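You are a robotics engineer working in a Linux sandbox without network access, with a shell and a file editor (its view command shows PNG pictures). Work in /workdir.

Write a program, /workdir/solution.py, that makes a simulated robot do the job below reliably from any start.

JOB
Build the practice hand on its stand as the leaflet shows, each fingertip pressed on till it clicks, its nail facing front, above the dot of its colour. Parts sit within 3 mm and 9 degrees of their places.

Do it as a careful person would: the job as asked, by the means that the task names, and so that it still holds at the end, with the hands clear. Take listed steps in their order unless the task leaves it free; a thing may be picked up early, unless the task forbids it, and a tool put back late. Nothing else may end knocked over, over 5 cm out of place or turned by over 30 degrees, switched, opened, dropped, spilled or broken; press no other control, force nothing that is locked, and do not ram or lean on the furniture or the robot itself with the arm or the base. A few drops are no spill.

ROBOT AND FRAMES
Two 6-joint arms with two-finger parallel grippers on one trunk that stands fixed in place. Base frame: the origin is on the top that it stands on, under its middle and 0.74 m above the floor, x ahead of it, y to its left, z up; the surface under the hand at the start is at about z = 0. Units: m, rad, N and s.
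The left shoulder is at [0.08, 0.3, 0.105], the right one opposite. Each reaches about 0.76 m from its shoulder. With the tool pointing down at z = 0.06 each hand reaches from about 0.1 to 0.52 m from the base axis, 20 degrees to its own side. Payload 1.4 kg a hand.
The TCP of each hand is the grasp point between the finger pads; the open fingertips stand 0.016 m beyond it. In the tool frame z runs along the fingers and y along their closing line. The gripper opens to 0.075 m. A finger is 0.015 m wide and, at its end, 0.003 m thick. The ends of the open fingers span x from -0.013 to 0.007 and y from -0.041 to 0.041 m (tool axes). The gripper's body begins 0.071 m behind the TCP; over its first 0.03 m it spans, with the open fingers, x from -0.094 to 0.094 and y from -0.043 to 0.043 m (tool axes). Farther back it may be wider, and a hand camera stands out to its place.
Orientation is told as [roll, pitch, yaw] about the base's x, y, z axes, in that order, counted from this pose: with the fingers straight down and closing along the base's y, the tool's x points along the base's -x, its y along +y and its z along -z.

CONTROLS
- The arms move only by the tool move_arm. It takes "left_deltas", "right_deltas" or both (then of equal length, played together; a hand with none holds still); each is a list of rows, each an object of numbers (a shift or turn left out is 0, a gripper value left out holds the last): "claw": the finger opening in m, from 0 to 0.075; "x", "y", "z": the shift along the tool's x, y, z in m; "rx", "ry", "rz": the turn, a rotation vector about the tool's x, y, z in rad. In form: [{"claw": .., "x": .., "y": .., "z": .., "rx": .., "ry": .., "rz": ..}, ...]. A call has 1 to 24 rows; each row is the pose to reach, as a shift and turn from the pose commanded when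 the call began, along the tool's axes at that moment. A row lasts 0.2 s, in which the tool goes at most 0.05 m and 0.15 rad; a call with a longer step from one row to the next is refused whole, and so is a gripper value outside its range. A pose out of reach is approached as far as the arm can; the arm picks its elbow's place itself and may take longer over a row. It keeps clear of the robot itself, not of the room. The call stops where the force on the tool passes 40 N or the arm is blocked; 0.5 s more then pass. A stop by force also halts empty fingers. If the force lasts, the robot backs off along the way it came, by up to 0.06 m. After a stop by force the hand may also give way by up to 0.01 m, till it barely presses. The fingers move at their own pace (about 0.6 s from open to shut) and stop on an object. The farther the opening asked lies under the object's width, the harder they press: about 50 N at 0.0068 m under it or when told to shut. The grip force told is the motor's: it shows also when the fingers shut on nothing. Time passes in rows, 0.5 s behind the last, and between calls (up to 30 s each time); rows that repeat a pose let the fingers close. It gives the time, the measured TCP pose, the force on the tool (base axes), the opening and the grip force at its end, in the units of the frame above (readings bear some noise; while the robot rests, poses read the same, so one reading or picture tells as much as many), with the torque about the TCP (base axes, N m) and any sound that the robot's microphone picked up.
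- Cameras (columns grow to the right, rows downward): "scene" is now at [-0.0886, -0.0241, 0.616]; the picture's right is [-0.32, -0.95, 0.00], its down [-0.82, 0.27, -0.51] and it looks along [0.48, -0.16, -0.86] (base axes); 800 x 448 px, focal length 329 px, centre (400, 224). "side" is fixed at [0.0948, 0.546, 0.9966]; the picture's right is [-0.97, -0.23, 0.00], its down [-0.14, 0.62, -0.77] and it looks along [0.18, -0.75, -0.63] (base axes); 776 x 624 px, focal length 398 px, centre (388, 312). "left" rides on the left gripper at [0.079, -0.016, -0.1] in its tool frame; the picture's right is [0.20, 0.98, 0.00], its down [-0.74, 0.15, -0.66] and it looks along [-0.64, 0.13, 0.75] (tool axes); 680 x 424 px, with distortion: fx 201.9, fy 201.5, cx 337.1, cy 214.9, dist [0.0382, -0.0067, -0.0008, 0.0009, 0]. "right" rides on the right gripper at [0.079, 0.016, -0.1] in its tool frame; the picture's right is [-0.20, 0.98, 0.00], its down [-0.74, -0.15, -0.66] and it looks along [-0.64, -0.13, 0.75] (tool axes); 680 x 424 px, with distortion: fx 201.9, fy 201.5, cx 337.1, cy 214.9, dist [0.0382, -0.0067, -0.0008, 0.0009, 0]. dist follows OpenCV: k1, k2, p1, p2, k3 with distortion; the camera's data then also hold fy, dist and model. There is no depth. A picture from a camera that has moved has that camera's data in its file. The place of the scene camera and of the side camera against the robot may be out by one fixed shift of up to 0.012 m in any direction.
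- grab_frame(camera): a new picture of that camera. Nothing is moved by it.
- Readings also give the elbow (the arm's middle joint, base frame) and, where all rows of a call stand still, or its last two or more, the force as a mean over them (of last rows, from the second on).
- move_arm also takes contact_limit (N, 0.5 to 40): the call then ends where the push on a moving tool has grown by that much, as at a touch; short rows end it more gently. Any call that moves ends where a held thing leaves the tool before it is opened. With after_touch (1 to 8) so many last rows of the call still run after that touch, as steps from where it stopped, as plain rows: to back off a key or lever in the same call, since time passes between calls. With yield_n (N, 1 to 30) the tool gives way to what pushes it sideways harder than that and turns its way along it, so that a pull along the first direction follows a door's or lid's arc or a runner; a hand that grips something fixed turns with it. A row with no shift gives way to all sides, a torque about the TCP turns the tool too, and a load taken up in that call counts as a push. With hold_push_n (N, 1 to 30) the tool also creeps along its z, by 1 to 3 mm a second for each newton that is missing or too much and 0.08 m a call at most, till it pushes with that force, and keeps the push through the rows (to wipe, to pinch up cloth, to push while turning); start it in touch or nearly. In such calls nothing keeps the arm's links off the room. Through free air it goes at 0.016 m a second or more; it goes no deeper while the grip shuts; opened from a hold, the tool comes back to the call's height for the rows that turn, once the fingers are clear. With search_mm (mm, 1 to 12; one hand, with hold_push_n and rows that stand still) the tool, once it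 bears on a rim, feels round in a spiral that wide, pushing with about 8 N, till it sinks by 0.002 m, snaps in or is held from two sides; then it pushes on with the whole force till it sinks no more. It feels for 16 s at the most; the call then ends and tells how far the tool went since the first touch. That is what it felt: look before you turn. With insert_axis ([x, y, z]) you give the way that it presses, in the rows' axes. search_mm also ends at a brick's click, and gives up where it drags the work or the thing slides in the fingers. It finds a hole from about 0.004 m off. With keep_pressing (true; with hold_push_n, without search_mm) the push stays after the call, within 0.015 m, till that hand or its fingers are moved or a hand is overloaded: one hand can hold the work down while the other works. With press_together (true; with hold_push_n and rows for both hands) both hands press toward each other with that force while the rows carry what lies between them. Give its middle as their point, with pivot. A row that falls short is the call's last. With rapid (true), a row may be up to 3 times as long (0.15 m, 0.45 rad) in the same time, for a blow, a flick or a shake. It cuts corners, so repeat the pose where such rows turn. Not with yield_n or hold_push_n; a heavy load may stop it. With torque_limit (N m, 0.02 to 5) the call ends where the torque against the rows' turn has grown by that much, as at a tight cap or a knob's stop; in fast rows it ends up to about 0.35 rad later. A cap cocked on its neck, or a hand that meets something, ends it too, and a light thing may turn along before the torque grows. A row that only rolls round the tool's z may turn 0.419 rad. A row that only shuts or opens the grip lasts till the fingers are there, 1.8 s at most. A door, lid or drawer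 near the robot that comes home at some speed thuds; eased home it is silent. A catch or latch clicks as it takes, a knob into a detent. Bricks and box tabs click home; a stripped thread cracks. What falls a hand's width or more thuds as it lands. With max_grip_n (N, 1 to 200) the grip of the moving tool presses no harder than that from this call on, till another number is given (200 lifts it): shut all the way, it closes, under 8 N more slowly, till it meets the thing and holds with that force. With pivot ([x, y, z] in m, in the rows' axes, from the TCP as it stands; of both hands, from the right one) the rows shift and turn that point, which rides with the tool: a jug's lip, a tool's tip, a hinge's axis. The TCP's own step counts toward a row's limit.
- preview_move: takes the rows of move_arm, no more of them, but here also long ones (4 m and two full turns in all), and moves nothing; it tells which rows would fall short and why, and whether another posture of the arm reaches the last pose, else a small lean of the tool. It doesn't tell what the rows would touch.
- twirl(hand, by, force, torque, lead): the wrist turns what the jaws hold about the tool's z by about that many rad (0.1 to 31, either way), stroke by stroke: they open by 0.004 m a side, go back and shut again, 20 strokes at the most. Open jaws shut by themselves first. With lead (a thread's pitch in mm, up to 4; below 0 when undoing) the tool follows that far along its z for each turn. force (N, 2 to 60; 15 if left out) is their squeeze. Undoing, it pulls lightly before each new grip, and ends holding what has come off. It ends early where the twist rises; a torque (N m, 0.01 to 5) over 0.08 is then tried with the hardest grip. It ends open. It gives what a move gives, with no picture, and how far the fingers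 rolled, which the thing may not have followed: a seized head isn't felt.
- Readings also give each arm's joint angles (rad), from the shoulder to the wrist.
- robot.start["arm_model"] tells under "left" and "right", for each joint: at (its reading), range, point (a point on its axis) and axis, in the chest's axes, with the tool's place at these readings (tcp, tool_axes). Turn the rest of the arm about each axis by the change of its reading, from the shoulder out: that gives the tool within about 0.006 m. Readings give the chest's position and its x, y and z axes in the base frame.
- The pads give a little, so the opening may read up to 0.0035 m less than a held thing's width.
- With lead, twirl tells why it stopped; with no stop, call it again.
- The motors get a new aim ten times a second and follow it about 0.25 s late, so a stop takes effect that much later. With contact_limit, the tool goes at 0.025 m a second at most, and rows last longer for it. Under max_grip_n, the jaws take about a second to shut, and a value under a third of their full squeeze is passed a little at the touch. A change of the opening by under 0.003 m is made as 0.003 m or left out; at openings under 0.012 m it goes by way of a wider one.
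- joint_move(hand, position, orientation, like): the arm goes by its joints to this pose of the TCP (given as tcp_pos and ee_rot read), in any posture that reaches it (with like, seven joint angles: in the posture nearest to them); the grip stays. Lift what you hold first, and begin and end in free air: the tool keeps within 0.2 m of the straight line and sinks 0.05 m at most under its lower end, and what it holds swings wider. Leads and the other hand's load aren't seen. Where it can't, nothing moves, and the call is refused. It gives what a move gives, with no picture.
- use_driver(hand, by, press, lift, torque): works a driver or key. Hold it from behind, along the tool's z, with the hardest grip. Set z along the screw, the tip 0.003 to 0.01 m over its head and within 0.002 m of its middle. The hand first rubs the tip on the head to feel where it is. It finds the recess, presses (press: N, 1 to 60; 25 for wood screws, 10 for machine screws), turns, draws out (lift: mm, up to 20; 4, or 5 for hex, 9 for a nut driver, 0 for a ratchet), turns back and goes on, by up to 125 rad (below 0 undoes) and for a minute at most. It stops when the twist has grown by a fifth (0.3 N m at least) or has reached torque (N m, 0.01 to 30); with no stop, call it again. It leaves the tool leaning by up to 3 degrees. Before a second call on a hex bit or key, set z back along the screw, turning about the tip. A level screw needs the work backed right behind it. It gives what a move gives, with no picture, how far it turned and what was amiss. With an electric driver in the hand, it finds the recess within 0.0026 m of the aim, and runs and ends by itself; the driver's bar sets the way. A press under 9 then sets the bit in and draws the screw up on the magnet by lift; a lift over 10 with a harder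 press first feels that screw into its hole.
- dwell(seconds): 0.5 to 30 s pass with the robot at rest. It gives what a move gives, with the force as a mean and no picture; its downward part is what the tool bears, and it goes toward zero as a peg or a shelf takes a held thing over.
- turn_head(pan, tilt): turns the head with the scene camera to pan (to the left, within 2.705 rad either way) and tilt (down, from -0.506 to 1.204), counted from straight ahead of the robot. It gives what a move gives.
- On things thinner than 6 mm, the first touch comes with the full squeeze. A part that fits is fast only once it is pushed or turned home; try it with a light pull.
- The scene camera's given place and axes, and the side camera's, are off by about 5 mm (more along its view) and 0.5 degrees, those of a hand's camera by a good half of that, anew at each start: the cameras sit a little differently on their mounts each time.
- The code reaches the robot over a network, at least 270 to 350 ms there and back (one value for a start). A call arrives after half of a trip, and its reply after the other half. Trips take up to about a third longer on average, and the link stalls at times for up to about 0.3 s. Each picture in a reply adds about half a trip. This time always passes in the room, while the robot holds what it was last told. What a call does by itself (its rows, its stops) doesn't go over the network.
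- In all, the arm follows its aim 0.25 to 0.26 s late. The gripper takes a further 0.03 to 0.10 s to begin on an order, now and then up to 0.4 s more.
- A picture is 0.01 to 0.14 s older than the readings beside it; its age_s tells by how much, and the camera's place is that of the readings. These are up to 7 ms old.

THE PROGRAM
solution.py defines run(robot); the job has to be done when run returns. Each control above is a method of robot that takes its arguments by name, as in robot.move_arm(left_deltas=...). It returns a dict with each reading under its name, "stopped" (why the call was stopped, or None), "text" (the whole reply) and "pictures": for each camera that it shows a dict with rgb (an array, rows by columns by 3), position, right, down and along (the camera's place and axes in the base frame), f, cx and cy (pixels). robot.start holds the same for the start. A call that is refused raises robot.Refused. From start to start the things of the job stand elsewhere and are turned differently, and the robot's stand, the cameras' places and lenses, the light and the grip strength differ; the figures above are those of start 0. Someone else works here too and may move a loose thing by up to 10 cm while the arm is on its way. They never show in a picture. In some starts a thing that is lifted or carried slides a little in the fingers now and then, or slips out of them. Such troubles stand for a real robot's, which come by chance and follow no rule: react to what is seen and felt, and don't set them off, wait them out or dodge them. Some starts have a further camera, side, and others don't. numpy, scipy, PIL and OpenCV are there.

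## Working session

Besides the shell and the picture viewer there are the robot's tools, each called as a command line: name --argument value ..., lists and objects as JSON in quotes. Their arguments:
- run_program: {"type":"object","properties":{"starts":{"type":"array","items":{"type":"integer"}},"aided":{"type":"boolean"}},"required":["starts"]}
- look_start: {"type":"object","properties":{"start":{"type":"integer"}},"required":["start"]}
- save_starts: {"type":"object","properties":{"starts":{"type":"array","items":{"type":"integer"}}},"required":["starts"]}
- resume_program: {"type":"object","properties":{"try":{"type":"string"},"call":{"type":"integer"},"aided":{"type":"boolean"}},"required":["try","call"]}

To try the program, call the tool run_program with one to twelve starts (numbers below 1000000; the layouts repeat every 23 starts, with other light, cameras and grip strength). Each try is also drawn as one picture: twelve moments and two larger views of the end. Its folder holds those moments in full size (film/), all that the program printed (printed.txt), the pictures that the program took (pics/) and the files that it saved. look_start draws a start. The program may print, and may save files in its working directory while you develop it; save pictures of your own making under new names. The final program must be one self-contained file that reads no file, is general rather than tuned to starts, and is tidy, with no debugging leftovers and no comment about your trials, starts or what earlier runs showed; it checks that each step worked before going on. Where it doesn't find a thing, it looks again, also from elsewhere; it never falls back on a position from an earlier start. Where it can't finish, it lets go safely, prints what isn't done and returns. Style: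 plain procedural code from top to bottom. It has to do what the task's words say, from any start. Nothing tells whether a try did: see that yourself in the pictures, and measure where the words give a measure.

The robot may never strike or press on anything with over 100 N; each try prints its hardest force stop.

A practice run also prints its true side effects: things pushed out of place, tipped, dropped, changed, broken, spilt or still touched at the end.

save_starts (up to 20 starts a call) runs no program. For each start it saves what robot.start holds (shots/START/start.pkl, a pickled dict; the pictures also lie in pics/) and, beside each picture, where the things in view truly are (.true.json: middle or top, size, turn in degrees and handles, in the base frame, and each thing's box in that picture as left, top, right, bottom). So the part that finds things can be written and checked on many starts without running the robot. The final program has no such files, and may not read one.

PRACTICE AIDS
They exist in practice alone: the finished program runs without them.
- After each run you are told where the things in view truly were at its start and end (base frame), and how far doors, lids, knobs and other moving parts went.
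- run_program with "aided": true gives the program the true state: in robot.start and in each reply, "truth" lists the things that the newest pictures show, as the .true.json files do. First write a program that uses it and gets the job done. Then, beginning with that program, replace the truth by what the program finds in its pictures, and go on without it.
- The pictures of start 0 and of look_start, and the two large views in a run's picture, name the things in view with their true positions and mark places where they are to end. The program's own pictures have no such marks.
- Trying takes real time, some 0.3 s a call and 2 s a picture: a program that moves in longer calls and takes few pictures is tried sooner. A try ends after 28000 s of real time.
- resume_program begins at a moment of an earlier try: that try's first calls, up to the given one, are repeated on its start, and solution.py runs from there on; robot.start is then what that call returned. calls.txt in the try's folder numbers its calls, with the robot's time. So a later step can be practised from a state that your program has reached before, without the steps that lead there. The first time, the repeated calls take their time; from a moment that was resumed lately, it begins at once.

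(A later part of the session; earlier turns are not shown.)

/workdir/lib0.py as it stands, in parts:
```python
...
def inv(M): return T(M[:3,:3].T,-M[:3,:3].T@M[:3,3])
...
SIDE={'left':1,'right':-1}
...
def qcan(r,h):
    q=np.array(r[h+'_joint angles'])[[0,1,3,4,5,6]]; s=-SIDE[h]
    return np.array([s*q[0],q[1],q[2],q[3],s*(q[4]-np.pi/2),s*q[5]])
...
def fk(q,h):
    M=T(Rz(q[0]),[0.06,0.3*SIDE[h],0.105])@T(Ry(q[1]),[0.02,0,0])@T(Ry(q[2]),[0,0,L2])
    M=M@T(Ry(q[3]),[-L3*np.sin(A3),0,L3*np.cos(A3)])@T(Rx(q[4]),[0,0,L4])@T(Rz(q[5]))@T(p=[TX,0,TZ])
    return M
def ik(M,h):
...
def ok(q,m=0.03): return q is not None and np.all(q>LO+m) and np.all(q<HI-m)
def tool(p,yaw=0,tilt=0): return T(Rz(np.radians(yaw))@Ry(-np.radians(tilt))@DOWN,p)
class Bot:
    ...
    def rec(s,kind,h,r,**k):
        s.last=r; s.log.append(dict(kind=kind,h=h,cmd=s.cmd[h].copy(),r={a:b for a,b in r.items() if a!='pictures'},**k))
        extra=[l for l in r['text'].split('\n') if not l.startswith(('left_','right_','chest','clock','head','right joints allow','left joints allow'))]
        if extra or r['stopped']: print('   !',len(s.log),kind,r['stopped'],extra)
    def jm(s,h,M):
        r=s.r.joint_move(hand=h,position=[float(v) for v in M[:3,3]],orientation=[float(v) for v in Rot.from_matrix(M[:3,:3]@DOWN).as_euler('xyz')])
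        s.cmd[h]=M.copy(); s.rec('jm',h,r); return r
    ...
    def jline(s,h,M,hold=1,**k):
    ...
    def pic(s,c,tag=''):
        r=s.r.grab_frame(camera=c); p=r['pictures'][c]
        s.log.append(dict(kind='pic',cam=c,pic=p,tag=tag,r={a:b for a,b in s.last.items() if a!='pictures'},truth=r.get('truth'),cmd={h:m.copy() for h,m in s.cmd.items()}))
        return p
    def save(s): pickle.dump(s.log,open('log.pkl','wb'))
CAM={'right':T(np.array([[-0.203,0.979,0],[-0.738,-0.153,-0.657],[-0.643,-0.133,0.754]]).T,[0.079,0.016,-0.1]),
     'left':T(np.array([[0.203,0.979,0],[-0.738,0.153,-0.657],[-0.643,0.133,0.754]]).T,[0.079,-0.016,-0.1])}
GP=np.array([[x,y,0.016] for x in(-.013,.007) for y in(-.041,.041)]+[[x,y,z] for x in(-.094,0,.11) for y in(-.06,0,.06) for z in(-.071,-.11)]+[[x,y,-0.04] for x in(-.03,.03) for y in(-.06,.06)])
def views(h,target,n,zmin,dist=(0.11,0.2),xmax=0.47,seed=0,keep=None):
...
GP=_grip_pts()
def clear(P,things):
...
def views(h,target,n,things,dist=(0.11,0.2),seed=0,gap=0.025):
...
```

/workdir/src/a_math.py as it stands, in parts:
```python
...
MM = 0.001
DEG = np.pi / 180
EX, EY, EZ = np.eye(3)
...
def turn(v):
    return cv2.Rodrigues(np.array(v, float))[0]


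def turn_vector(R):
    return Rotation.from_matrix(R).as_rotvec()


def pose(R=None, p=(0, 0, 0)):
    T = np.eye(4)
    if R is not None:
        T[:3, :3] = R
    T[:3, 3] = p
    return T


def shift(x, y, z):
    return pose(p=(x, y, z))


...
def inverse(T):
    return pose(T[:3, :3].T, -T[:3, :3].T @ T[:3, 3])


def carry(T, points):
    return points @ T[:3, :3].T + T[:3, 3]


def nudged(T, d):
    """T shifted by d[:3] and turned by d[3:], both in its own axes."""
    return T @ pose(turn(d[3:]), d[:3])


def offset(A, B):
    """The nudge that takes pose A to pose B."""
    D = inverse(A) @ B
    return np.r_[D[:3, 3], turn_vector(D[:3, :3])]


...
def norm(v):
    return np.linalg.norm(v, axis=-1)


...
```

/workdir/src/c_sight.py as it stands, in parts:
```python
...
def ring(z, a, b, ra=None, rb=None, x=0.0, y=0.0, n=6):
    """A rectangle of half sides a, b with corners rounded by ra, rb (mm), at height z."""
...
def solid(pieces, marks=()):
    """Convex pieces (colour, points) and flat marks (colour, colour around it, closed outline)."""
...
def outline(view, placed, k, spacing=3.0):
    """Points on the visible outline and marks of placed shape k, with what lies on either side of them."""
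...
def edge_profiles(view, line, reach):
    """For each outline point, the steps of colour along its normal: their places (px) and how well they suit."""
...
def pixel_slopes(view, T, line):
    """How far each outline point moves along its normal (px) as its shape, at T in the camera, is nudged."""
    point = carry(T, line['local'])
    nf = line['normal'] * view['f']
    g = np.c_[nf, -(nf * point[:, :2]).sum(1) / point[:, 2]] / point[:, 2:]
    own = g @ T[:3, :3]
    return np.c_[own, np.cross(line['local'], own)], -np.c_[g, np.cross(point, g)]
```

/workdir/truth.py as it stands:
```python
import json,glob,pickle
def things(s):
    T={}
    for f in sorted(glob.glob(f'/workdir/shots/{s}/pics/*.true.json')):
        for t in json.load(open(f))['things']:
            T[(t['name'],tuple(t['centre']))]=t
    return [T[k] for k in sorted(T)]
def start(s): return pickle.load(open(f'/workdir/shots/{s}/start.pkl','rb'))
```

View /workdir/v/a.png

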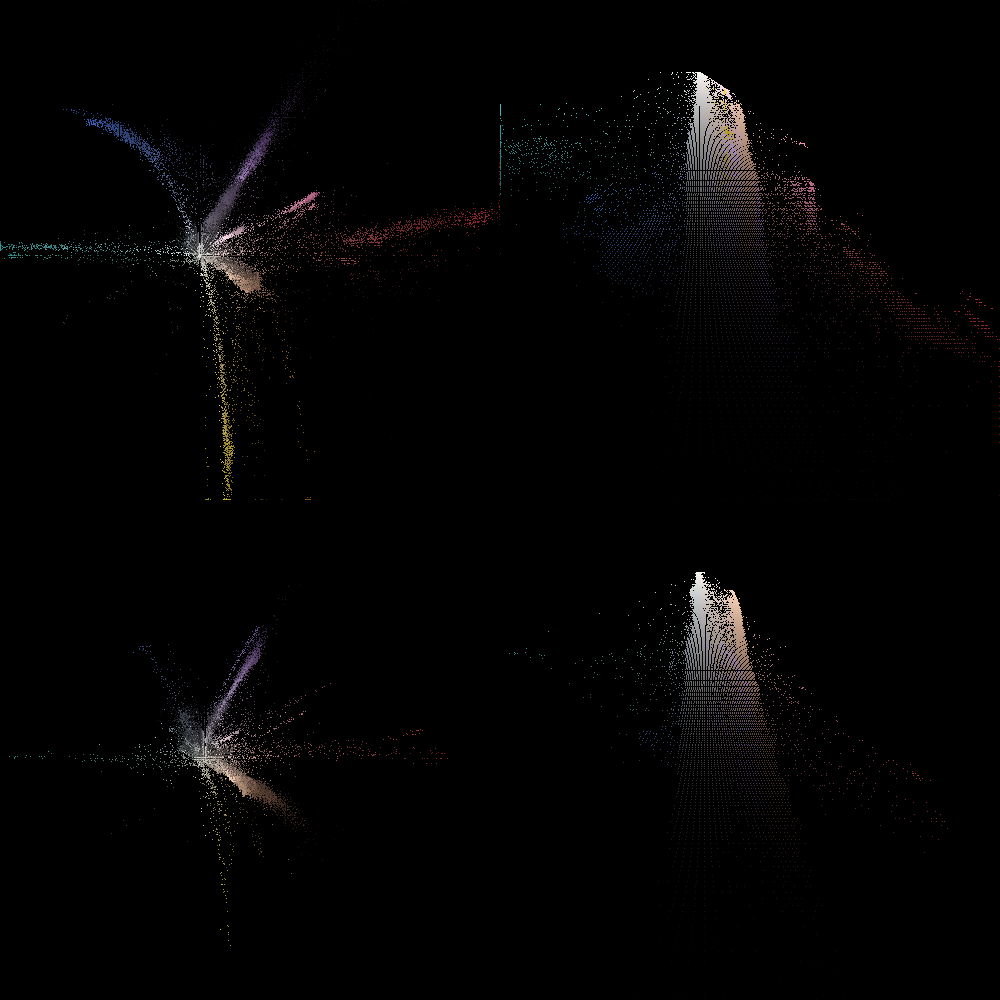

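```bash
cd /workdir; cat > src/d_view.py <<'E'


# ---------------------------------------------------------------- pictures

SKIN, GREY, PURPLE, WHITE, DARK, RED, PINK, YELLOW, TEAL, BLUE, HOLE, STEEL = range(12)
HUES = {SKIN: (-35, 24, 0.06, 0.16), RED: (7, 17, 0.4, 0.7), PINK: (28, 19, 0.15, 0.35), YELLOW: (-82, 22, 0.25, 0.6),
        TEAL: (178, 25, 0.2, 0.5), BLUE: (127, 25, 0.3, 0.55)}


def ramp(x, low, high):
    return np.clip((x - low) / (high - low), 0, 1)


def table_tint(pictures):
    """The colour cast of a camera, from the bright surfaces in its pictures."""
    rgb = np.vstack([p['rgb'][8:230:4, ::4].reshape(-1, 3) for p in pictures]) + 4.0
    rgb = rgb[rgb[:, 1] >= np.percentile(rgb[:, 1], 60)]
    return np.median(rgb / rgb[:, 1:2], 0)


def prepare(picture, tint):
    """The picture without distortion and colour cast, with a map of likeness for each colour."""
    f = np.array([picture['f'], picture.get('fy', picture['f'])])
    centre = np.array([picture['cx'], picture['cy']]) - 0.5
    K = np.array([[f[0], 0, centre[0]], [0, f[1], centre[1]], [0, 0, 1]])
    h, w = picture['rgb'].shape[:2]
    u, v = cv2.initUndistortRectifyMap(K, np.array(picture.get('dist', np.zeros(5)), float), None, K, (w, h), cv2.CV_32FC1)
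    rgb = cv2.remap((picture['rgb'] + np.float32(4)) / tint.astype(np.float32), u, v, cv2.INTER_CUBIC, borderMode=cv2.BORDER_REPLICATE)
    rgb = np.maximum(rgb, 1) / np.percentile(rgb[:h // 2:3, ::3, 1], 90)
    red, green, blue = np.log(cv2.GaussianBlur(rgb, (0, 0), 0.6)).transpose(2, 0, 1)
    depth, hue = cv2.cartToPolar(red - green, blue - green, angleInDegrees=True)
    like = {c: ramp(abs((hue - middle + 180) % 360 - 180), width, width / 2) * ramp(depth, low, high)
            for c, (middle, width, low, high) in HUES.items()}
    light = green / 0.25
    like.update({GREY: -light, PURPLE: -light, DARK: -light, HOLE: -light, WHITE: light, STEEL: -like[SKIN]})
    valid = np.minimum(np.minimum(u, w - 1 - u), np.minimum(v - 2, h - 1 - v))
    return dict(rgb=rgb, like=like, valid=valid, f=f, centre=centre, hue=hue, depth=depth)
E
cat > dev.py <<'E'
import glob,pickle,sys,time,json
for _f in ['src/a_math.py','src/c_sight.py','src/d_view.py','shapes0.py']: exec(compile(open('/workdir/'+_f).read(),_f,'exec'))
np.set_printoptions(precision=3,suppress=True,linewidth=200)
def pic_pose(p): 
    U,_,V=np.linalg.svd(np.c_[p['right'],p['down'],p['along']]); return pose(U@V,p['position'])
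def draw(view,lines,z=2,crop=None,txt=None):
    im=np.clip(view['rgb'][:,:,::-1]*215,0,255).astype(np.uint8)
    x0=y0=0
    if crop is not None:
        x0,y0,w,h=[int(c) for c in crop]; x0=int(np.clip(x0,0,im.shape[1]-w)); y0=int(np.clip(y0,0,im.shape[0]-h)); im=im[y0:y0+h,x0:x0+w]
    im=cv2.resize(im,None,fx=z,fy=z,interpolation=cv2.INTER_CUBIC)
    for l in lines:
        for i,uv in enumerate(l['uv']):
            c=(0,255,0) if 'ok' not in l or l['ok'][i] else (0,0,255)
            p=((uv-[x0,y0]+0.5)*z-0.5)
            if z>=2.5: cv2.circle(im,(int(p[0]*16),int(p[1]*16)),14,c,-1,cv2.LINE_AA,4)
            else: cv2.circle(im,(int(round(p[0])),int(round(p[1]))),0,c,-1)
    if txt is not None: cv2.putText(im,str(txt),(5,20),0,0.6,(0,0,255),2)
    return im
def tile(ims,n,path):
    ims=list(ims)
    while len(ims)%n: ims.append(ims[0]*0)
    cv2.imwrite(path,np.vstack([np.hstack(ims[i:i+n]) for i in range(0,len(ims),n)]))
E
cat > shapes0.py <<'E'
PAR=dict(st_a=75,st_b=55,st_r=10,st_c=0.8,st_z0=0.5,st_hx=0.,st_hy=0.,st_ha=14.5,st_hb=8.5,strip_y=-39,strip_a=72,strip_b=12,dot_y=-39,dot_r=7.5,dot0=62,dot1=33,dot2=11,dot3=-11,dot4=-33,
 fh_a=100,fh_b=120,fh_r=10,fh_c=0.8,fh_z0=0.5,fh_ha=6.,fh_hb=6.,ph_ha=15.,ph_hb=9.,ph_y0=50.,ph_y1=-55.,ph_x=0.,
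 jaw_x0=-4.,jaw_x1=4.,jaw_t=3.,jaw_z=16.,jaw_X0=-40.,jaw_X1=-5.,jaw_T=30.,jaw_Z=-55.)
def loft(p,name,rows,n=6):
    "rows: z,a,b,ra,x,y ; adjustable by keys name_i_k"
    R=[]
    for i,row in enumerate(rows):
        v=[p.setdefault(f'{name}_{i}_{k}',float(x)) if not isinstance(x,str) else float(x) for k,x in zip(['z','a','b','e','x','y'],row)]
        R.append(ring(v[0],v[1],v[2],min(v[1],v[3]*v[2])-1e-6,v[2],v[4],v[5],n))
    return R
def plate(a,b,r,c,h,z0): return np.vstack([ring(-h+z0,a,b,r),ring(-c,a,b,r),ring(0,a-c,b-c,r-c)])
def rect(z,a,b,x=0.,y=0.,r=0.3): return ring(z,a,b,r,r,x,y,n=1)
def post(p,key,z0,z1,a,b,c=0.8):
    a=p.setdefault(key+'_a',a); b=p.setdefault(key+'_b',b); c=p.setdefault(key+'_c',c); r=p.setdefault(key+'_r',0.8); z1=z0+p.setdefault(key+'_l',z1-z0)
    return np.vstack([ring(z0,a,b,r,r,n=2),ring(z1-np.sign(z1-z0)*c,a,b,r,r,n=2),ring(z1,a-c,b-c,r/2,r/2,n=2)])
FING={'little':(38,8,7.5),'finger':(54,9,8.5),'long':(66,9,8.5),'thumb':(34,10.5,10)}
TIPS={'red':9.4,'pink':8.,'yellow':8.1,'teal':7.9,'blue':7.4}
def geo(name,p):
    if name=='stand':
        return [(PURPLE,plate(p['st_a'],p['st_b'],p['st_r'],p['st_c'],24,p['st_z0']))],[(DARK,PURPLE,rect(0,p['st_ha'],p['st_hb'],p['st_hx'],p['st_hy'])),(WHITE,PURPLE,rect(0,p['strip_a'],p['strip_b'],0,p['strip_y']))]+[(RED+i,WHITE,ring(0,p['dot_r'],p['dot_r'],x=p['dot%d'%i],y=p['dot_y'])) for i in range(5)]
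    if name=='finger holder':
        return [(GREY,plate(p['fh_a'],p['fh_b'],p['fh_r'],p['fh_c'],16,p['fh_z0']))],[(DARK,GREY,rect(0,p['fh_ha'],p['fh_hb'],-39,50))]
    if name=='palm holder':
        return [(GREY,plate(p['fh_a'],p['fh_b'],p['fh_r'],p['fh_c'],20,p['fh_z0']))],[(DARK,GREY,rect(0,p['ph_ha'],p['ph_hb'],p['ph_x'],p['ph_y1']))]
    if name in FING:
        L,a,b=FING[name]
        R=loft(p,name,[(str(t*L),a*s,b*s,'9','0','0') for t,s in [(0,.93),(.2,.97),(.4,.98),(.6,.95),(.8,.92),(1,.85)]],4)
        return [(SKIN,np.vstack(R[i:i+2])) for i in range(5)]+[(STEEL,post(p,'stud',L,L+7,3.2,3.2)),(STEEL,post(p,'peg',0,-12,4.5,4.5))],[]
    if name in TIPS:
        r=p.setdefault(name+'_r',TIPS[name])/8; sc=np.array([r,r,1])
        R=loft(p,'tip',[('0',7.3,7,'9','0',0),('6',7.8,7.5,'9','0',0),('12',7.8,7.3,'9','0',0),('18',7.3,6.5,'9','0',0),('23',6,5.3,'9','0',0),('26.5',4,3.6,'9','0',0),(28.5,1.2,1.1,'9','0',0)],4)
        N=[]
        for i,(z,w,y,c) in enumerate([(8,3,-7.5,.5),(11,5.8,-7.7,2.5),(18,6.6,-7.8,3),(26,6.3,-7.6,2.8),(32,4.8,-7.3,1.5),(35,3,-7.1,.6),(36.5,.8,-7,.1)]):
            if i in(0,6): z=p.setdefault(f'nail_{i}_z',z)
            w=p.setdefault(f'nail_{i}_w',w); y=p.setdefault(f'nail_{i}_y',y); c=p.setdefault(f'nail_{i}_c',c)
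            t=np.linspace(-1,1,7); N.append(np.vstack([np.c_[t*w,y+c*t*t,z+0*t],[[-w,y+c+.6,z],[w,y+c+.6,z]]])*MM)
        return [(SKIN,np.vstack(R)*sc),(RED+list(TIPS).index(name),np.vstack(N)*sc)],[]
    if name=='wrist':
        R=loft(p,'wrist',[('0',30,20.5,1,'0','0'),('4',30,20.5,1,'0','0'),('14',28.5,19,1,'0','0'),('24',27,17.5,1,'0','0'),('34',26.5,17,1,'0','0'),('42',27,17,1,'0','0')])
        return [(SKIN,np.vstack(R[i:i+2])) for i in range(5)]+[(STEEL,post(p,'tenon',0,-16,13,7))],[(HOLE,SKIN,rect(42,p.setdefault('wh_a',13.5),p.setdefault('wh_b',7.5)))]
    if name=='palm':
        R=loft(p,'palm',[('0',27,17,1,0,0),('10',29,17,1,0,0),('25',35,16.5,1,0,0),('45',41,15.5,1,0,0),('65',44,14,1,0,0),('84',44.5,12,1,0,0),('86',43,10.5,1,0,0)])
        B=loft(p,'ball',[('12',8,9,'9',24,0),('22',13,13,'9',32,0),('34',13,13,'9',46,0),('46',11.5,11.5,'9',57,0),(56,10.5,10,'9',62,0)],4)
        ha,hb=p.setdefault('fk_a',4.8),p.setdefault('fk_b',4.8)
        return [(SKIN,np.vstack(R[i:i+2])) for i in range(6)]+[(SKIN,np.vstack(B[i:i+2])) for i in range(4)]+[(STEEL,post(p,'tenon',0,-16,13,7))],[(HOLE,SKIN,rect(86,ha,hb,p.setdefault('fk_%d'%i,33.-22*i),p.setdefault('fk_y',0.))) for i in range(4)]+[(HOLE,SKIN,rect(p['ball_4_z'],ha,hb,p.setdefault('tk_x',62.),p.setdefault('tk_y',0.)))]
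    if name in('jaw+','jaw-'):
        s=1 if name=='jaw+' else -1
        V=[(p['jaw_x0'],0,p['jaw_z']),(p['jaw_x1'],0,p['jaw_z']),(p['jaw_x0'],p['jaw_t'],p['jaw_z']),(p['jaw_x1'],p['jaw_t'],p['jaw_z']),(-50,0,-71),(12,0,-55),(-50,45,-71),(12,45,-55),(12,0,-71),(12,45,-71)]
        return [(DARK,np.array(V)*[1,s,1]*MM)],[]
    if name=='body':
        return [(DARK,np.array([(x,y,z) for x in(-80,-10) for y in(-100,100) for z in(-66,-200)])*MM)],[]
E
cat > calib.py <<'E'
from dev import *
import truth as TR, lib0
NAME={'hand stand':'stand','practice little finger':'little','practice finger':'finger','practice long finger':'long','practice thumb':'thumb','wrist piece':'wrist','palm piece':'palm','finger holder':'finger holder','palm holder':'palm holder',**{c+' fingertip':c for c in TIPS}}
def true_pose(t):
    n=NAME[t['name']]; c=np.array(t['centre']); R=turn(EZ*t['yaw']*DEG)
    z={'stand':.024,'finger holder':.016,'palm holder':.02}.get(n)
    if z is None: z=t['foot_top_z'][0]+(0 if n in TIPS else .016 if n in('wrist','palm') else .012)
    T=pose(R,[c[0],c[1],z])
    if n=='palm': T=T@shift(-0.0135,0,0)
    return n,T
def grip_placed(h,gap,shapes):
    C=inverse(lib0.CAM[h])
    return [(shapes['jaw+'],C@shift(0,gap/2,0)),(shapes['jaw-'],C@shift(0,-gap/2,0)),(shapes['body'],C)]
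def measure(view,placed,k,reach,spacing=3):
    l=outline(view,placed,k,spacing)
    if len(l['uv'])==0: return None
    s,w=edge_profiles(view,l,reach); l['s']=s; l['w']=w
    return l
def pick(l,pred,sig):
    g=l['w']*np.exp(-0.5*((l['s']-pred[:,None])/sig)**2); b=g.argmax(1); i=np.arange(len(b))
    return l['s'][i,b],g[i,b]
def fit_cam(view,C,things,shapes,grip,use,sched=((24,12),(16,7),(10,4),(6,2),(4,1.2),(3,1))):
    C0=C.copy(); Pr=np.diag(1/np.r_[[.008]*3,[.06]*3]**2)
    for reach,sig in sched:
        placed=[(shapes[n],inverse(C)@T) for n,T in things]+grip
        ls=[(k,measure(view,placed,k,reach,5)) for k,(n,T) in enumerate(things) if n in use]; ls=[(k,l) for k,l in ls if l is not None]
        if not ls: return C,0,[]
        J=np.vstack([pixel_slopes(view,placed[k][1],l)[1] for k,l in ls]); L={q:np.concatenate([l[q] for k,l in ls]) for q in('s','w')}
        d=np.zeros(6)
        for it in range(4):
            s,w=pick(L,J@d,sig); W=w/(sig*2)**2
            d=np.linalg.solve(J.T@(J*W[:,None])+Pr,J.T@(W*s)-Pr@offset(C0,C))
        C=nudged(C,d)
    for k,l in ls: l['ok']=pick(l,0*l['s'][:,0],1.)[1]>.2
    return C,w.sum()/(len(w)+20),[l for k,l in ls]
if __name__=='__main__':
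    L=pickle.load(open('runs/006_start0/log.pkl','rb')); P=[l for l in L if l['kind']=='pic']
    things=[true_pose(t) for t in TR.things(0) if t['name'] in NAME]
    shapes={n:solid(*geo(n,PAR)) for n in list(NAME.values())+['jaw+','jaw-','body']}
    tint={h:table_tint([l['pic'] for l in P if l['cam']==h]) for h in('left','right')}
    out=[];ims=[]; rng=np.random.default_rng(0)
    for i,l in enumerate(P):
        t0=time.time()
        h=l['cam']; view=prepare(l['pic'],tint[h]); C0=pic_pose(l['pic']); grip=grip_placed(h,.075,shapes)
        use=set(NAME.values())-{'wrist'}
        res=[fit_cam(view,nudged(C0,np.r_[0,0,0,d]),things,shapes,grip,use) for d in [np.zeros(3)]+list(rng.normal(0,.035,(3,3)))]
        C,sc,ls=max(res,key=lambda r:r[1])
        print(i,h,round(sc,2),(C[:3,3]-C0[:3,3])*1000,turn_vector(C[:3,:3]@C0[:3,:3].T)/DEG,round(time.time()-t0,1))
        out.append(C); ims.append(draw(view,ls,1,txt=i))
    pickle.dump(out,open('cams0.pkl','wb')); tile([ims[i] for i in(1,3,9,12,17,18,24,29,34)],3,'v/a.png')
E
export OMP_NUM_THREADS=1 OPENBLAS_NUM_THREADS=1; python3 calib.py
```

```text
0 right 0.63 [-8.631  0.999 -2.134] [-0.18   0.413 -0.51 ] 0.7
1 right 0.63 [-3.313 -0.868  2.551] [-0.379 -0.366  0.324] 0.6
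2 right 0.59 [-7.601  5.798 -2.958] [ 0.112  0.057 -0.419] 0.7
3 right 0.66 [-6.417  6.394 -1.674] [ 0.259  0.133 -0.32 ] 0.7
4 right 0.61 [-5.339  5.754 -3.093] [0.347 0.035 0.122] 0.7
5 right 0.62 [-2.895  5.783 -0.676] [ 0.395 -0.082  0.179] 0.6
6 right 0.59 [ 3.518  4.456 -0.156] [ 0.224 -0.302 -0.269] 0.6
7 right 0.56 [3.658 4.57  1.122] [ 0.347 -0.234  0.057] 0.5
8 right 0.63 [-3.695  2.646 -2.877] [-0.105  0.394  0.412] 0.6
9 right 0.54 [-5.857  0.421  1.684] [-0.189  0.09  -0.176] 0.6
10 right 0.61 [-8.194  1.031 -2.22 ] [-0.204  0.125 -0.309] 0.7
11 right 0.58 [-2.849  6.299  0.252] [0.144 0.263 0.151] 0.5
12 right 0.58 [-4.406  4.99   1.149] [0.287 1.088 0.087] 0.6
13 right 0.52 [-3.829  4.8   -0.05 ] [ 0.781  1.028 -0.189] 0.6
14 right 0.62 [-0.473  6.162  0.145] [ 0.061  0.451 -0.219] 0.5
15 right 0.53 [0.418 4.449 3.636] [ 0.701 -0.245 -0.211] 0.6
16 right 0.56 [ 4.225 -2.453  0.225] [-0.135 -0.241  0.567] 0.5
17 right 0.6 [-3.894 -3.51   0.849] [-0.689  0.165  0.533] 0.5
18 right 0.55 [-0.219  0.787  2.847] [-0.501 -0.387  0.015] 0.5
19 right 0.63 [-5.215  3.241  1.918] [-0.319  0.23   0.211] 0.6
20 right 0.59 [-1.273  6.663 -0.854] [-0.502  0.034 -0.337] 0.7
21 right 0.54 [ 6.596  7.805 -0.413] [-0.448  0.404 -0.259] 0.7
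22 left 0.76 [ 2.833 11.986 -8.301] [-1.092  3.682  0.589] 0.4
23 left 0.38 [12.049 13.236 -2.567] [ 0.131  3.581 -0.774] 0.4
24 left 0.49 [ 9.61   5.062 -2.623] [-0.776  4.132 -1.281] 0.5
25 left 0.54 [ 3.36   3.716 -4.379] [-1.066  0.69   0.963] 0.5
26 left 0.55 [ 9.018 -2.226 -4.922] [ 0.981  1.725 -1.929] 0.7
27 left 0.45 [ 1.591 -0.735 -3.483] [-1.911  1.587  0.342] 0.7
28 left 0.6 [ 3.508 -5.282 -4.802] [-0.967  1.407 -0.693] 0.7
29 left 0.63 [  3.983   2.29  -15.967] [0.324 2.413 0.712] 0.6
30 left 0.64 [  2.991  -0.316 -15.155] [ 0.102  2.773 -0.478] 0.8
31 left 0.56 [ 6.504 11.02  -1.613] [-1.093  3.246  1.898] 0.5
32 left 0.58 [ 9.766 10.047 -4.281] [2.035 2.932 0.932] 0.5
33 left 0.61 [ 6.028  9.324 -9.542] [ 1.439  1.937 -1.627] 0.5
34 left 0.56 [ 7.912  4.046 -3.752] [ 0.907  2.118 -1.691] 0.7
35 left 0.53 [ 7.632  2.184 -9.053] [0.263 2.437 0.446] 0.6
36 left 0.5 [ 7.013 -1.089 -5.385] [-0.367  1.923 -1.439] 0.8
37 left 0.6 [-0.466 -0.286 -4.912] [-0.238  1.624 -0.029] 0.6
```

View /workdir/v/a.png

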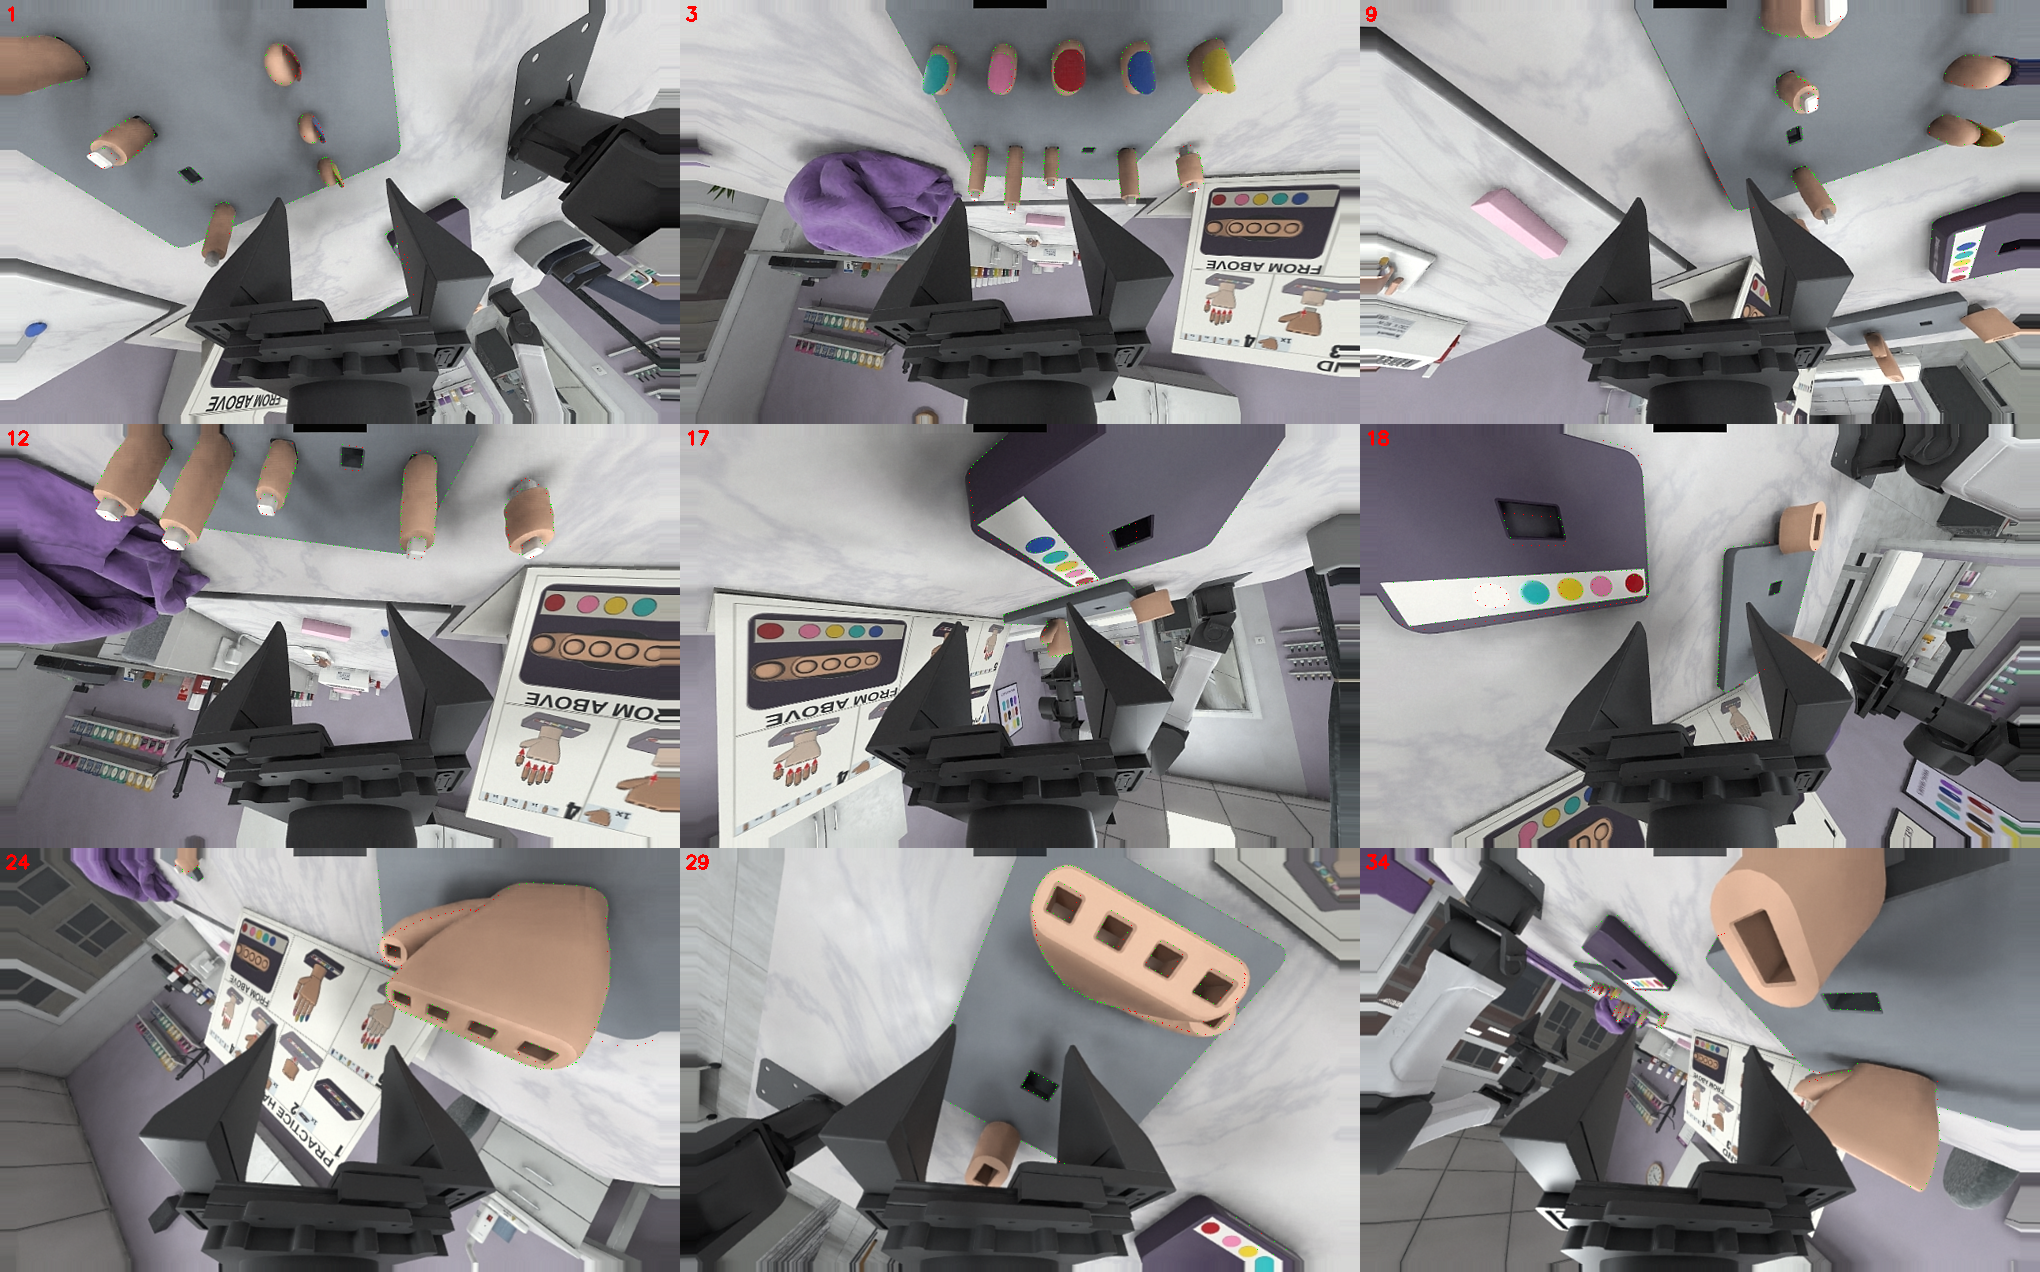

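```bash
cd /workdir; cat > mkviews.py <<'E'
from lib0 import *
from truth import *
rng=np.random.default_rng(0)
HOME={'right':np.array([0,-0.3,1.6,0.6,0,0]),'left':np.array([0,-0.3,1.6,0.6,0,0])}
def plan(s,todo,extra=[]):
    th=things(s)+extra
    def path_clear(a,b,h):
        return min(clear(GP@M[:3,:3].T+M[:3,3],th) for M in [fk(a+(b-a)*t,h) for t in np.linspace(0,1,25)])
    W=[]
    for h in SIDE:
        seq=[]
        for hh,name,n,d in todo:
            if hh!=h: continue
            t=[t for t in th if t.get('name')==name][0]['centre']
            seq+=[(name,M) for M in views(h,np.array(t),n,th,d,gap=0.03)]
        if not seq: continue
        H=HOME[h].copy(); H[0]=qcan(start(s),h)[0]
        W.append((h,'jm',fk(H,h))); a=H
        for nm,X in seq+[(None,fk(H,h))]:
            b=ik(X,h)
            if path_clear(a,b,h)<0.025:
                for k in range(3000):
                    d=np.array([0,-1,0,-1,0,0])*rng.uniform(0,.5,6)+rng.normal(0,0.1,6)
                    v1,v2=a+d,b+d
                    if ok(v1) and ok(v2) and min(v1[1],v2[1])>-0.7 and min(path_clear(a,v1,h),path_clear(v1,v2,h),path_clear(v2,b,h))>0.025: break
                else: print('fail'); continue
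                W+=[(h,None,fk(v1,h)),(h,None,fk(v2,h))]
            W.append((h,nm,X)); a=b
    return W
LA=[dict(centre=[0.54,-0.05,0.133],size=[0.55,0.22,0.265],yaw=-90,tilt=0),dict(centre=[0.449,-0.806,0.07],size=[0.2,0.22,0.14],yaw=0,tilt=0)]
D={}
D[3]=plan(3,[('right','yellow fingertip',6,(.09,.13)),('right','teal fingertip',5,(.09,.13)),('right','practice thumb',5,(.10,.14)),('left','wrist piece',8,(.14,.2))],LA)
D[8]=plan(8,[('right','palm piece',8,(.14,.2)),('right','practice thumb',6,(.10,.15)),('right','wrist piece',4,(.13,.18)),('right','practice long finger',5,(.13,.2))])
D[10]=plan(10,[('left','palm piece',10,(.17,.24)),('right','pink fingertip',6,(.09,.14)),('right','hand stand',5,(.17,.24))],LA)
D[9]=plan(9,[('right','wrist piece',7,(.12,.18)),('right','blue fingertip',6,(.1,.15))])
pickle.dump({tuple([t for t in things(s) if t['name']=='hand stand'][0]['centre'][:2]):(s,W) for s,W in D.items()},open('views1.pkl','wb'))
E
python3 mkviews.py | tr '\n' ' '
python3 - <<'E'
from lib0 import *
# left camera pose that looks at the right gripper
np.set_printoptions(precision=3,suppress=True)
qr=np.array([0.35,-0.2,1.9,-0.13,0,0]); G=fk(qr,'right'); print(G); t=(G@T(p=[-0.03,0,-0.06]))[:3,3]; print(t)
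rng=np.random.default_rng(0);best=None
for i in range(30000):
    q=np.array([rng.uniform(-1.3,0),rng.uniform(-.5,.8),rng.uniform(1,2.5),rng.uniform(-1,1.4),rng.uniform(-1,1),rng.uniform(-2,2)])
    M=fk(q,'left'); C=M@CAM['left']; u=(inv(C)@np.r_[t,1])[:3]
    if u[2]<0.1 or M[2,3]<0.28 or M[1,3]<t[1]+0.16: continue
    v=(C[:3,3]-t)/np.linalg.norm(u); c=abs(u[0]/u[2])+2*abs(u[1]/u[2]+0.4)+3*abs(v@G[:3,2])+8*abs(np.linalg.norm(u)-0.24)+abs(v[2])
    if best is None or c<best[0]: best=(c,q,u,M[:3,3])
print(best); pickle.dump((qr,best[1]),open('gv.pkl','wb'))
E
cat > solution.py <<'E'
import sys; sys.path.insert(0,'/workdir')
from lib0 import *
def run(robot):
    b=Bot(robot)
    tr=robot.start['truth']; tr=tr['things'] if isinstance(tr,dict) else tr
    key=tuple([t for t in tr if t['name']=='hand stand'][0]['centre'][:2])
    s,W=pickle.load(open('/workdir/views1.pkl','rb'))[key]
    for h,name,M in W:
        if name=='jm': b.jm(h,M); continue
        b.jline(h,M,hold=2)
        if name: b.pic(h,name)
    if s==9:
        qr,ql=pickle.load(open('/workdir/gv.pkl','rb'))
        b.jm('left',fk(ql,'left')); b.jm('right',fk(qr,'right'))
        for claw in (0.075,0.016):
            for a in np.linspace(-np.pi/2,np.pi/2,5):
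                q=qr.copy(); q[5]=a; b.jline('right',fk(q,'right'),hold=3,claw=claw); b.pic('left','grip')
        for claw in (0.0,0.02,0.045,0.075):
            b.jline('right',fk(np.array([0.35,0.3,1.5,1.2,0,0]),'right'),hold=4,claw=claw); b.pic('right','jaws')
        M0=tool([0.38,-0.15,0.23],20,35); b.jline('right',M0,hold=3)
        q0=ik(M0,'right'); rng=np.random.default_rng(0)
        for k in range(50):
            q=q0+rng.normal(0,1,6)*rng.choice([.01,.02,.035])
            b.jline('right',fk(q,'right'),hold=int(rng.choice([0,1,4])))
            if k%5==0: b.rec('dwell','right',robot.dwell(seconds=1.0))
    b.save()
E
```

```text
cands 301 cands 28 cands 31 cands 7 cands 11 cands 32 cands 301 cands 134 cands 301 cands 32 cands 301 cands 301 cands 301 [[ 0.001 -0.343  0.939  0.491]
 [ 0.     0.939  0.343 -0.143]
 [-1.     0.     0.001  0.348]
 [ 0.     0.     0.     1.   ]]
[ 0.434 -0.163  0.378]
(np.float64(1.1905502934501524), array([-0.667, -0.289,  1.671,  0.392,  0.566,  0.615]), array([ 0.056, -0.121,  0.283]), array([0.325, 0.005, 0.381]))
```

run_program --starts '[3,8,9,10]' --aided true

```text
start 3: the program ran to its end; ended at 162 s after 85 calls; force stops 0; side effects: none; picture: runs/007_start3/film.png
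truly, at the start (base frame, m): hand stand middle [0.273, -0.211, 0.012], turned 57.0 degrees; practice little finger middle [0.367, -0.495, 0.033], turned -86.0 degrees; wrist piece middle [0.271, 0.119, 0.033], turned -98.0 degrees; palm piece middle [0.375, 0.104, 0.055], turned -98.0 degrees; practice finger middle [0.362, -0.418, 0.041], turned -86.0 degrees; practice long finger middle [0.369, -0.534, 0.047], turned -86.0 degrees; practice finger middle [0.372, -0.573, 0.041], turned -86.0 degrees; practice thumb middle [0.124, -0.58, 0.01], turned 98.0 degrees; blue fingertip middle [0.264, -0.463, 0.034], turned -86.0 degrees; teal fingertip middle [0.282, -0.595, 0.024], turned -47.0 degrees; yellow fingertip middle [0.28, -0.403, 0.024], turned -178.0 degrees; pink fingertip middle [0.269, -0.541, 0.034], turned -86.0 degrees; red fingertip middle [0.266, -0.502, 0.034], turned -86.0 degrees; finger holder middle [0.317, -0.499, 0.012], turned -86.0 degrees; palm holder middle [0.326, 0.111, 0.01], turned -98.0 degrees; purple t-shirt middle [0.449, -0.806, 0.046], its own corners (two of the hem, then the upper outer ends) [[0.547, -0.849, 0.002], [0.515, -0.83, 0.002], [0.545, -0.767, 0.031], [0.544, -0.78, 0.004]], the middle of its top edge [0.39, -0.785, 0.079], 12% lying open
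truly, at the end (base frame, m): hand stand middle [0.273, -0.211, 0.012], turned 57.0 degrees; practice little finger middle [0.367, -0.495, 0.033], turned -86.0 degrees; wrist piece middle [0.271, 0.119, 0.033], turned -98.0 degrees; palm piece middle [0.375, 0.104, 0.055], turned -98.0 degrees; practice finger middle [0.362, -0.418, 0.041], turned -86.0 degrees; practice long finger middle [0.369, -0.534, 0.047], turned -86.0 degrees; practice finger middle [0.372, -0.573, 0.041], turned -86.0 degrees; practice thumb middle [0.124, -0.58, 0.01], turned 98.0 degrees; blue fingertip middle [0.264, -0.463, 0.034], turned -86.0 degrees; teal fingertip middle [0.282, -0.595, 0.024], turned -47.0 degrees; yellow fingertip middle [0.28, -0.403, 0.024], turned -178.0 degrees; pink fingertip middle [0.269, -0.541, 0.034], turned -86.0 degrees; red fingertip middle [0.266, -0.502, 0.034], turned -86.0 degrees; finger holder middle [0.317, -0.499, 0.012], turned -86.0 degrees; palm holder middle [0.326, 0.111, 0.01], turned -98.0 degrees; purple t-shirt middle [0.449, -0.806, 0.046], its own corners (two of the hem, then the upper outer ends) [[0.547, -0.849, 0.002], [0.515, -0.83, 0.002], [0.545, -0.767, 0.031], [0.544, -0.78, 0.004]], the middle of its top edge [0.39, -0.785, 0.079], 12% lying open

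start 8: the program ran to its end; ended at 103 s after 57 calls; force stops 0; side effects: none; picture: runs/007_start8/film.png
truly, at the start (base frame, m): hand stand middle [0.319, -0.213, 0.012], turned 123.0 degrees; practice little finger middle [0.12, -0.127, 0.033], turned 135.0 degrees; wrist piece middle [0.531, -0.332, 0.031], turned -29.0 degrees; palm piece middle [0.438, -0.417, 0.016], turned -115.0 degrees; practice finger middle [0.175, -0.182, 0.041], turned 135.0 degrees; practice long finger middle [0.093, -0.1, 0.047], turned 135.0 degrees; practice finger middle [0.065, -0.072, 0.041], turned 135.0 degrees; practice thumb middle [0.175, -0.234, 0.027], turned -86.0 degrees; blue fingertip middle [0.219, -0.084, 0.034], turned 135.0 degrees; teal fingertip middle [0.136, -0.001, 0.034], turned 135.0 degrees; yellow fingertip middle [0.246, -0.111, 0.034], turned 135.0 degrees; pink fingertip middle [0.164, -0.029, 0.034], turned 135.0 degrees; red fingertip middle [0.191, -0.056, 0.034], turned 135.0 degrees; practice hand leaflet middle [0.303, -0.547, 0.133], turned 141.0 degrees; palm holder middle [0.615, -0.425, 0.01], turned 152.0 degrees; finger holder middle [0.156, -0.092, 0.012], turned 135.0 degrees
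truly, at the end (base frame, m): hand stand middle [0.319, -0.213, 0.012], turned 123.0 degrees; practice little finger middle [0.12, -0.127, 0.033], turned 135.0 degrees; wrist piece middle [0.531, -0.332, 0.031], turned -29.0 degrees; palm piece middle [0.438, -0.417, 0.016], turned -115.0 degrees; practice finger middle [0.175, -0.182, 0.041], turned 135.0 degrees; practice long finger middle [0.093, -0.1, 0.047], turned 135.0 degrees; practice finger middle [0.065, -0.072, 0.041], turned 135.0 degrees; practice thumb middle [0.175, -0.234, 0.027], turned -86.0 degrees; blue fingertip middle [0.219, -0.084, 0.034], turned 135.0 degrees; teal fingertip middle [0.136, -0.001, 0.034], turned 135.0 degrees; yellow fingertip middle [0.246, -0.111, 0.034], turned 135.0 degrees; pink fingertip middle [0.164, -0.029, 0.034], turned 135.0 degrees; red fingertip middle [0.191, -0.056, 0.034], turned 135.0 degrees; practice hand leaflet middle [0.303, -0.547, 0.133], turned 141.0 degrees; palm holder middle [0.615, -0.425, 0.01], turned 152.0 degrees

start 9: the program ran to its end; ended at 235 s after 137 calls; force stops 0; side effects: none; picture: runs/007_start9/film.png
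truly, at the start (base frame, m): hand stand middle [0.413, -0.213, 0.012], turned 112.0 degrees; practice little finger middle [0.12, -0.127, 0.033], turned 135.0 degrees; wrist piece middle [0.515, -0.288, 0.019], turned -116.0 degrees; palm piece middle [0.596, -0.479, 0.055], turned 151.0 degrees; practice finger middle [0.175, -0.182, 0.041], turned 135.0 degrees; practice long finger middle [0.093, -0.1, 0.047], turned 135.0 degrees; practice finger middle [0.065, -0.072, 0.041], turned 135.0 degrees; practice thumb middle [0.215, -0.238, 0.027], turned -177.0 degrees; blue fingertip middle [0.219, -0.084, 0.034], turned 135.0 degrees; teal fingertip middle [0.136, -0.001, 0.034], turned 135.0 degrees; yellow fingertip middle [0.246, -0.111, 0.034], turned 135.0 degrees; pink fingertip middle [0.164, -0.029, 0.034], turned 135.0 degrees; red fingertip middle [0.191, -0.056, 0.034], turned 135.0 degrees; practice hand leaflet middle [0.321, -0.564, 0.133], turned 141.0 degrees; palm holder middle [0.621, -0.436, 0.01], turned 151.0 degrees; finger holder middle [0.156, -0.092, 0.012], turned 135.0 degrees
truly, at the end (base frame, m): hand stand middle [0.413, -0.213, 0.012], turned 112.0 degrees; practice little finger middle [0.12, -0.127, 0.033], turned 135.0 degrees; wrist piece middle [0.515, -0.288, 0.019], turned -116.0 degrees; palm piece middle [0.596, -0.479, 0.055], turned 151.0 degrees; practice finger middle [0.175, -0.182, 0.041], turned 135.0 degrees; practice long finger middle [0.093, -0.1, 0.047], turned 135.0 degrees; practice finger middle [0.065, -0.072, 0.041], turned 135.0 degrees; practice thumb middle [0.215, -0.238, 0.027], turned -177.0 degrees; blue fingertip middle [0.219, -0.084, 0.034], turned 135.0 degrees; teal fingertip middle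 [0.136, -0.001, 0.034], turned 135.0 degrees; yellow fingertip middle [0.246, -0.111, 0.034], turned 135.0 degrees; pink fingertip middle [0.164, -0.029, 0.034], turned 135.0 degrees; red fingertip middle [0.191, -0.056, 0.034], turned 135.0 degrees; finger holder middle [0.156, -0.092, 0.012], turned 135.0 degrees; palm holder middle [0.621, -0.436, 0.01], turned 151.0 degrees; practice hand leaflet middle [0.321, -0.564, 0.133], turned 141.0 degrees

start 10: the program ran to its end; ended at 152 s after 76 calls; force stops 0; side effects: none; picture: runs/007_start10/film.png
truly, at the start (base frame, m): hand stand middle [0.21, -0.188, 0.012], turned 11.0 degrees; practice little finger middle [0.355, -0.375, 0.033], turned -90.0 degrees; wrist piece middle [0.232, 0.195, 0.033], turned -89.0 degrees; palm piece middle [0.214, 0.089, 0.051], turned 125.0 degrees; practice finger middle [0.355, -0.297, 0.041], turned -90.0 degrees; practice long finger middle [0.355, -0.414, 0.047], turned -90.0 degrees; practice finger middle [0.355, -0.453, 0.041], turned -90.0 degrees; practice thumb middle [0.442, -0.35, 0.027], turned 76.0 degrees; blue fingertip middle [0.255, -0.336, 0.034], turned -90.0 degrees; teal fingertip middle [0.255, -0.453, 0.034], turned -90.0 degrees; yellow fingertip middle [0.255, -0.297, 0.034], turned -90.0 degrees; pink fingertip middle [0.242, -0.418, 0.024], turned 22.0 degrees; red fingertip middle [0.255, -0.375, 0.034], turned -90.0 degrees; palm holder middle [0.287, 0.196, 0.01], turned -89.0 degrees; purple t-shirt middle [0.449, -0.706, 0.046], its own corners (two of the hem, then the upper outer ends) [[0.547, -0.749, 0.002], [0.515, -0.73, 0.002], [0.545, -0.667, 0.031], [0.544, -0.68, 0.004]], the middle of its top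 edge [0.39, -0.685, 0.079], 12% lying open; finger holder middle [0.305, -0.375, 0.012], turned -90.0 degrees
truly, at the end (base frame, m): hand stand middle [0.21, -0.188, 0.012], turned 11.0 degrees; practice little finger middle [0.355, -0.375, 0.033], turned -90.0 degrees; wrist piece middle [0.232, 0.195, 0.033], turned -89.0 degrees; palm piece middle [0.214, 0.089, 0.051], turned 125.0 degrees; practice finger middle [0.355, -0.297, 0.041], turned -90.0 degrees; practice long finger middle [0.355, -0.414, 0.047], turned -90.0 degrees; practice finger middle [0.355, -0.453, 0.041], turned -90.0 degrees; practice thumb middle [0.442, -0.35, 0.027], turned 76.0 degrees; blue fingertip middle [0.255, -0.336, 0.034], turned -90.0 degrees; teal fingertip middle [0.255, -0.453, 0.034], turned -90.0 degrees; yellow fingertip middle [0.255, -0.297, 0.034], turned -90.0 degrees; pink fingertip middle [0.242, -0.418, 0.024], turned 22.0 degrees; red fingertip middle [0.255, -0.375, 0.034], turned -90.0 degrees; purple t-shirt middle [0.449, -0.706, 0.046], its own corners (two of the hem, then the upper outer ends) [[0.547, -0.749, 0.002], [0.515, -0.73, 0.002], [0.545, -0.667, 0.031], [0.544, -0.68, 0.004]], the middle of its top edge [0.39, -0.685, 0.079], 12% lying open; palm holder middle [0.287, 0.196, 0.01], turned -89.0 degrees; practice hand leaflet middle [0.53, 0.026, 0.133], turned -90.0 degrees
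```

```bash
cd /workdir; for d in runs/007*; do stat -c '%n %y' $d/solution.py $d/log.pkl | cut -c1-55; done; python3 - <<'E'
from dev import *
import truth as TR
L=pickle.load(open('runs/007_start9/log.pkl','rb'))
G=[l for l in L if l['kind']=='pic' and l['tag']=='grip']
tile([cv2.resize(l['pic']['rgb'][:230,200:560,::-1],None,fx=1.1,fy=1.1,interpolation=cv2.INTER_CUBIC) for l in G[:8]],4,'v/a.png')
ims=[]
for s,tags,w in [(3,['yellow fingertip','teal fingertip'],110),(3,['practice thumb'],140),(10,['pink fingertip'],110),(9,['wrist piece'],200),(8,['palm piece'],260)]:
    L=pickle.load(open(f'runs/007_start{s}/log.pkl','rb'))
    for l in [l for l in L if l['kind']=='pic' and l['tag'] in tags][:{3:7,10:4,9:4,8:4}[s]]:
        p=l['pic']; t=[t for t in TR.things(s) if t['name']==l['tag']][0]['centre']
        x=carry(inverse(pic_pose(p)),np.array(t)); u=x[:2]/x[2]*202+[337,215]
        c=cv2.getRectSubPix(p['rgb'][:,:,::-1].copy(),(w,w*3//4),(float(u[0]),float(max(u[1],w*3/8))))
        ims.append(cv2.resize(c[::-1,::-1],(280,210),interpolation=cv2.INTER_CUBIC))
tile(ims,6,'v/b.png')
E
```

```text
runs/007_start10/solution.py 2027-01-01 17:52:52.180476
runs/007_start10/log.pkl 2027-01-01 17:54:59.017067656 
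runs/007_start3/solution.py 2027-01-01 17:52:52.6064254
runs/007_start3/log.pkl 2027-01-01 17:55:08.785068068 +
runs/007_start8/solution.py 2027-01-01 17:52:52.7361306
runs/007_start8/log.pkl 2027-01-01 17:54:33.913066597 +
runs/007_start9/solution.py 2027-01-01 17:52:53.1261684
runs/007_start9/log.pkl 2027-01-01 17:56:13.221070786 +
```

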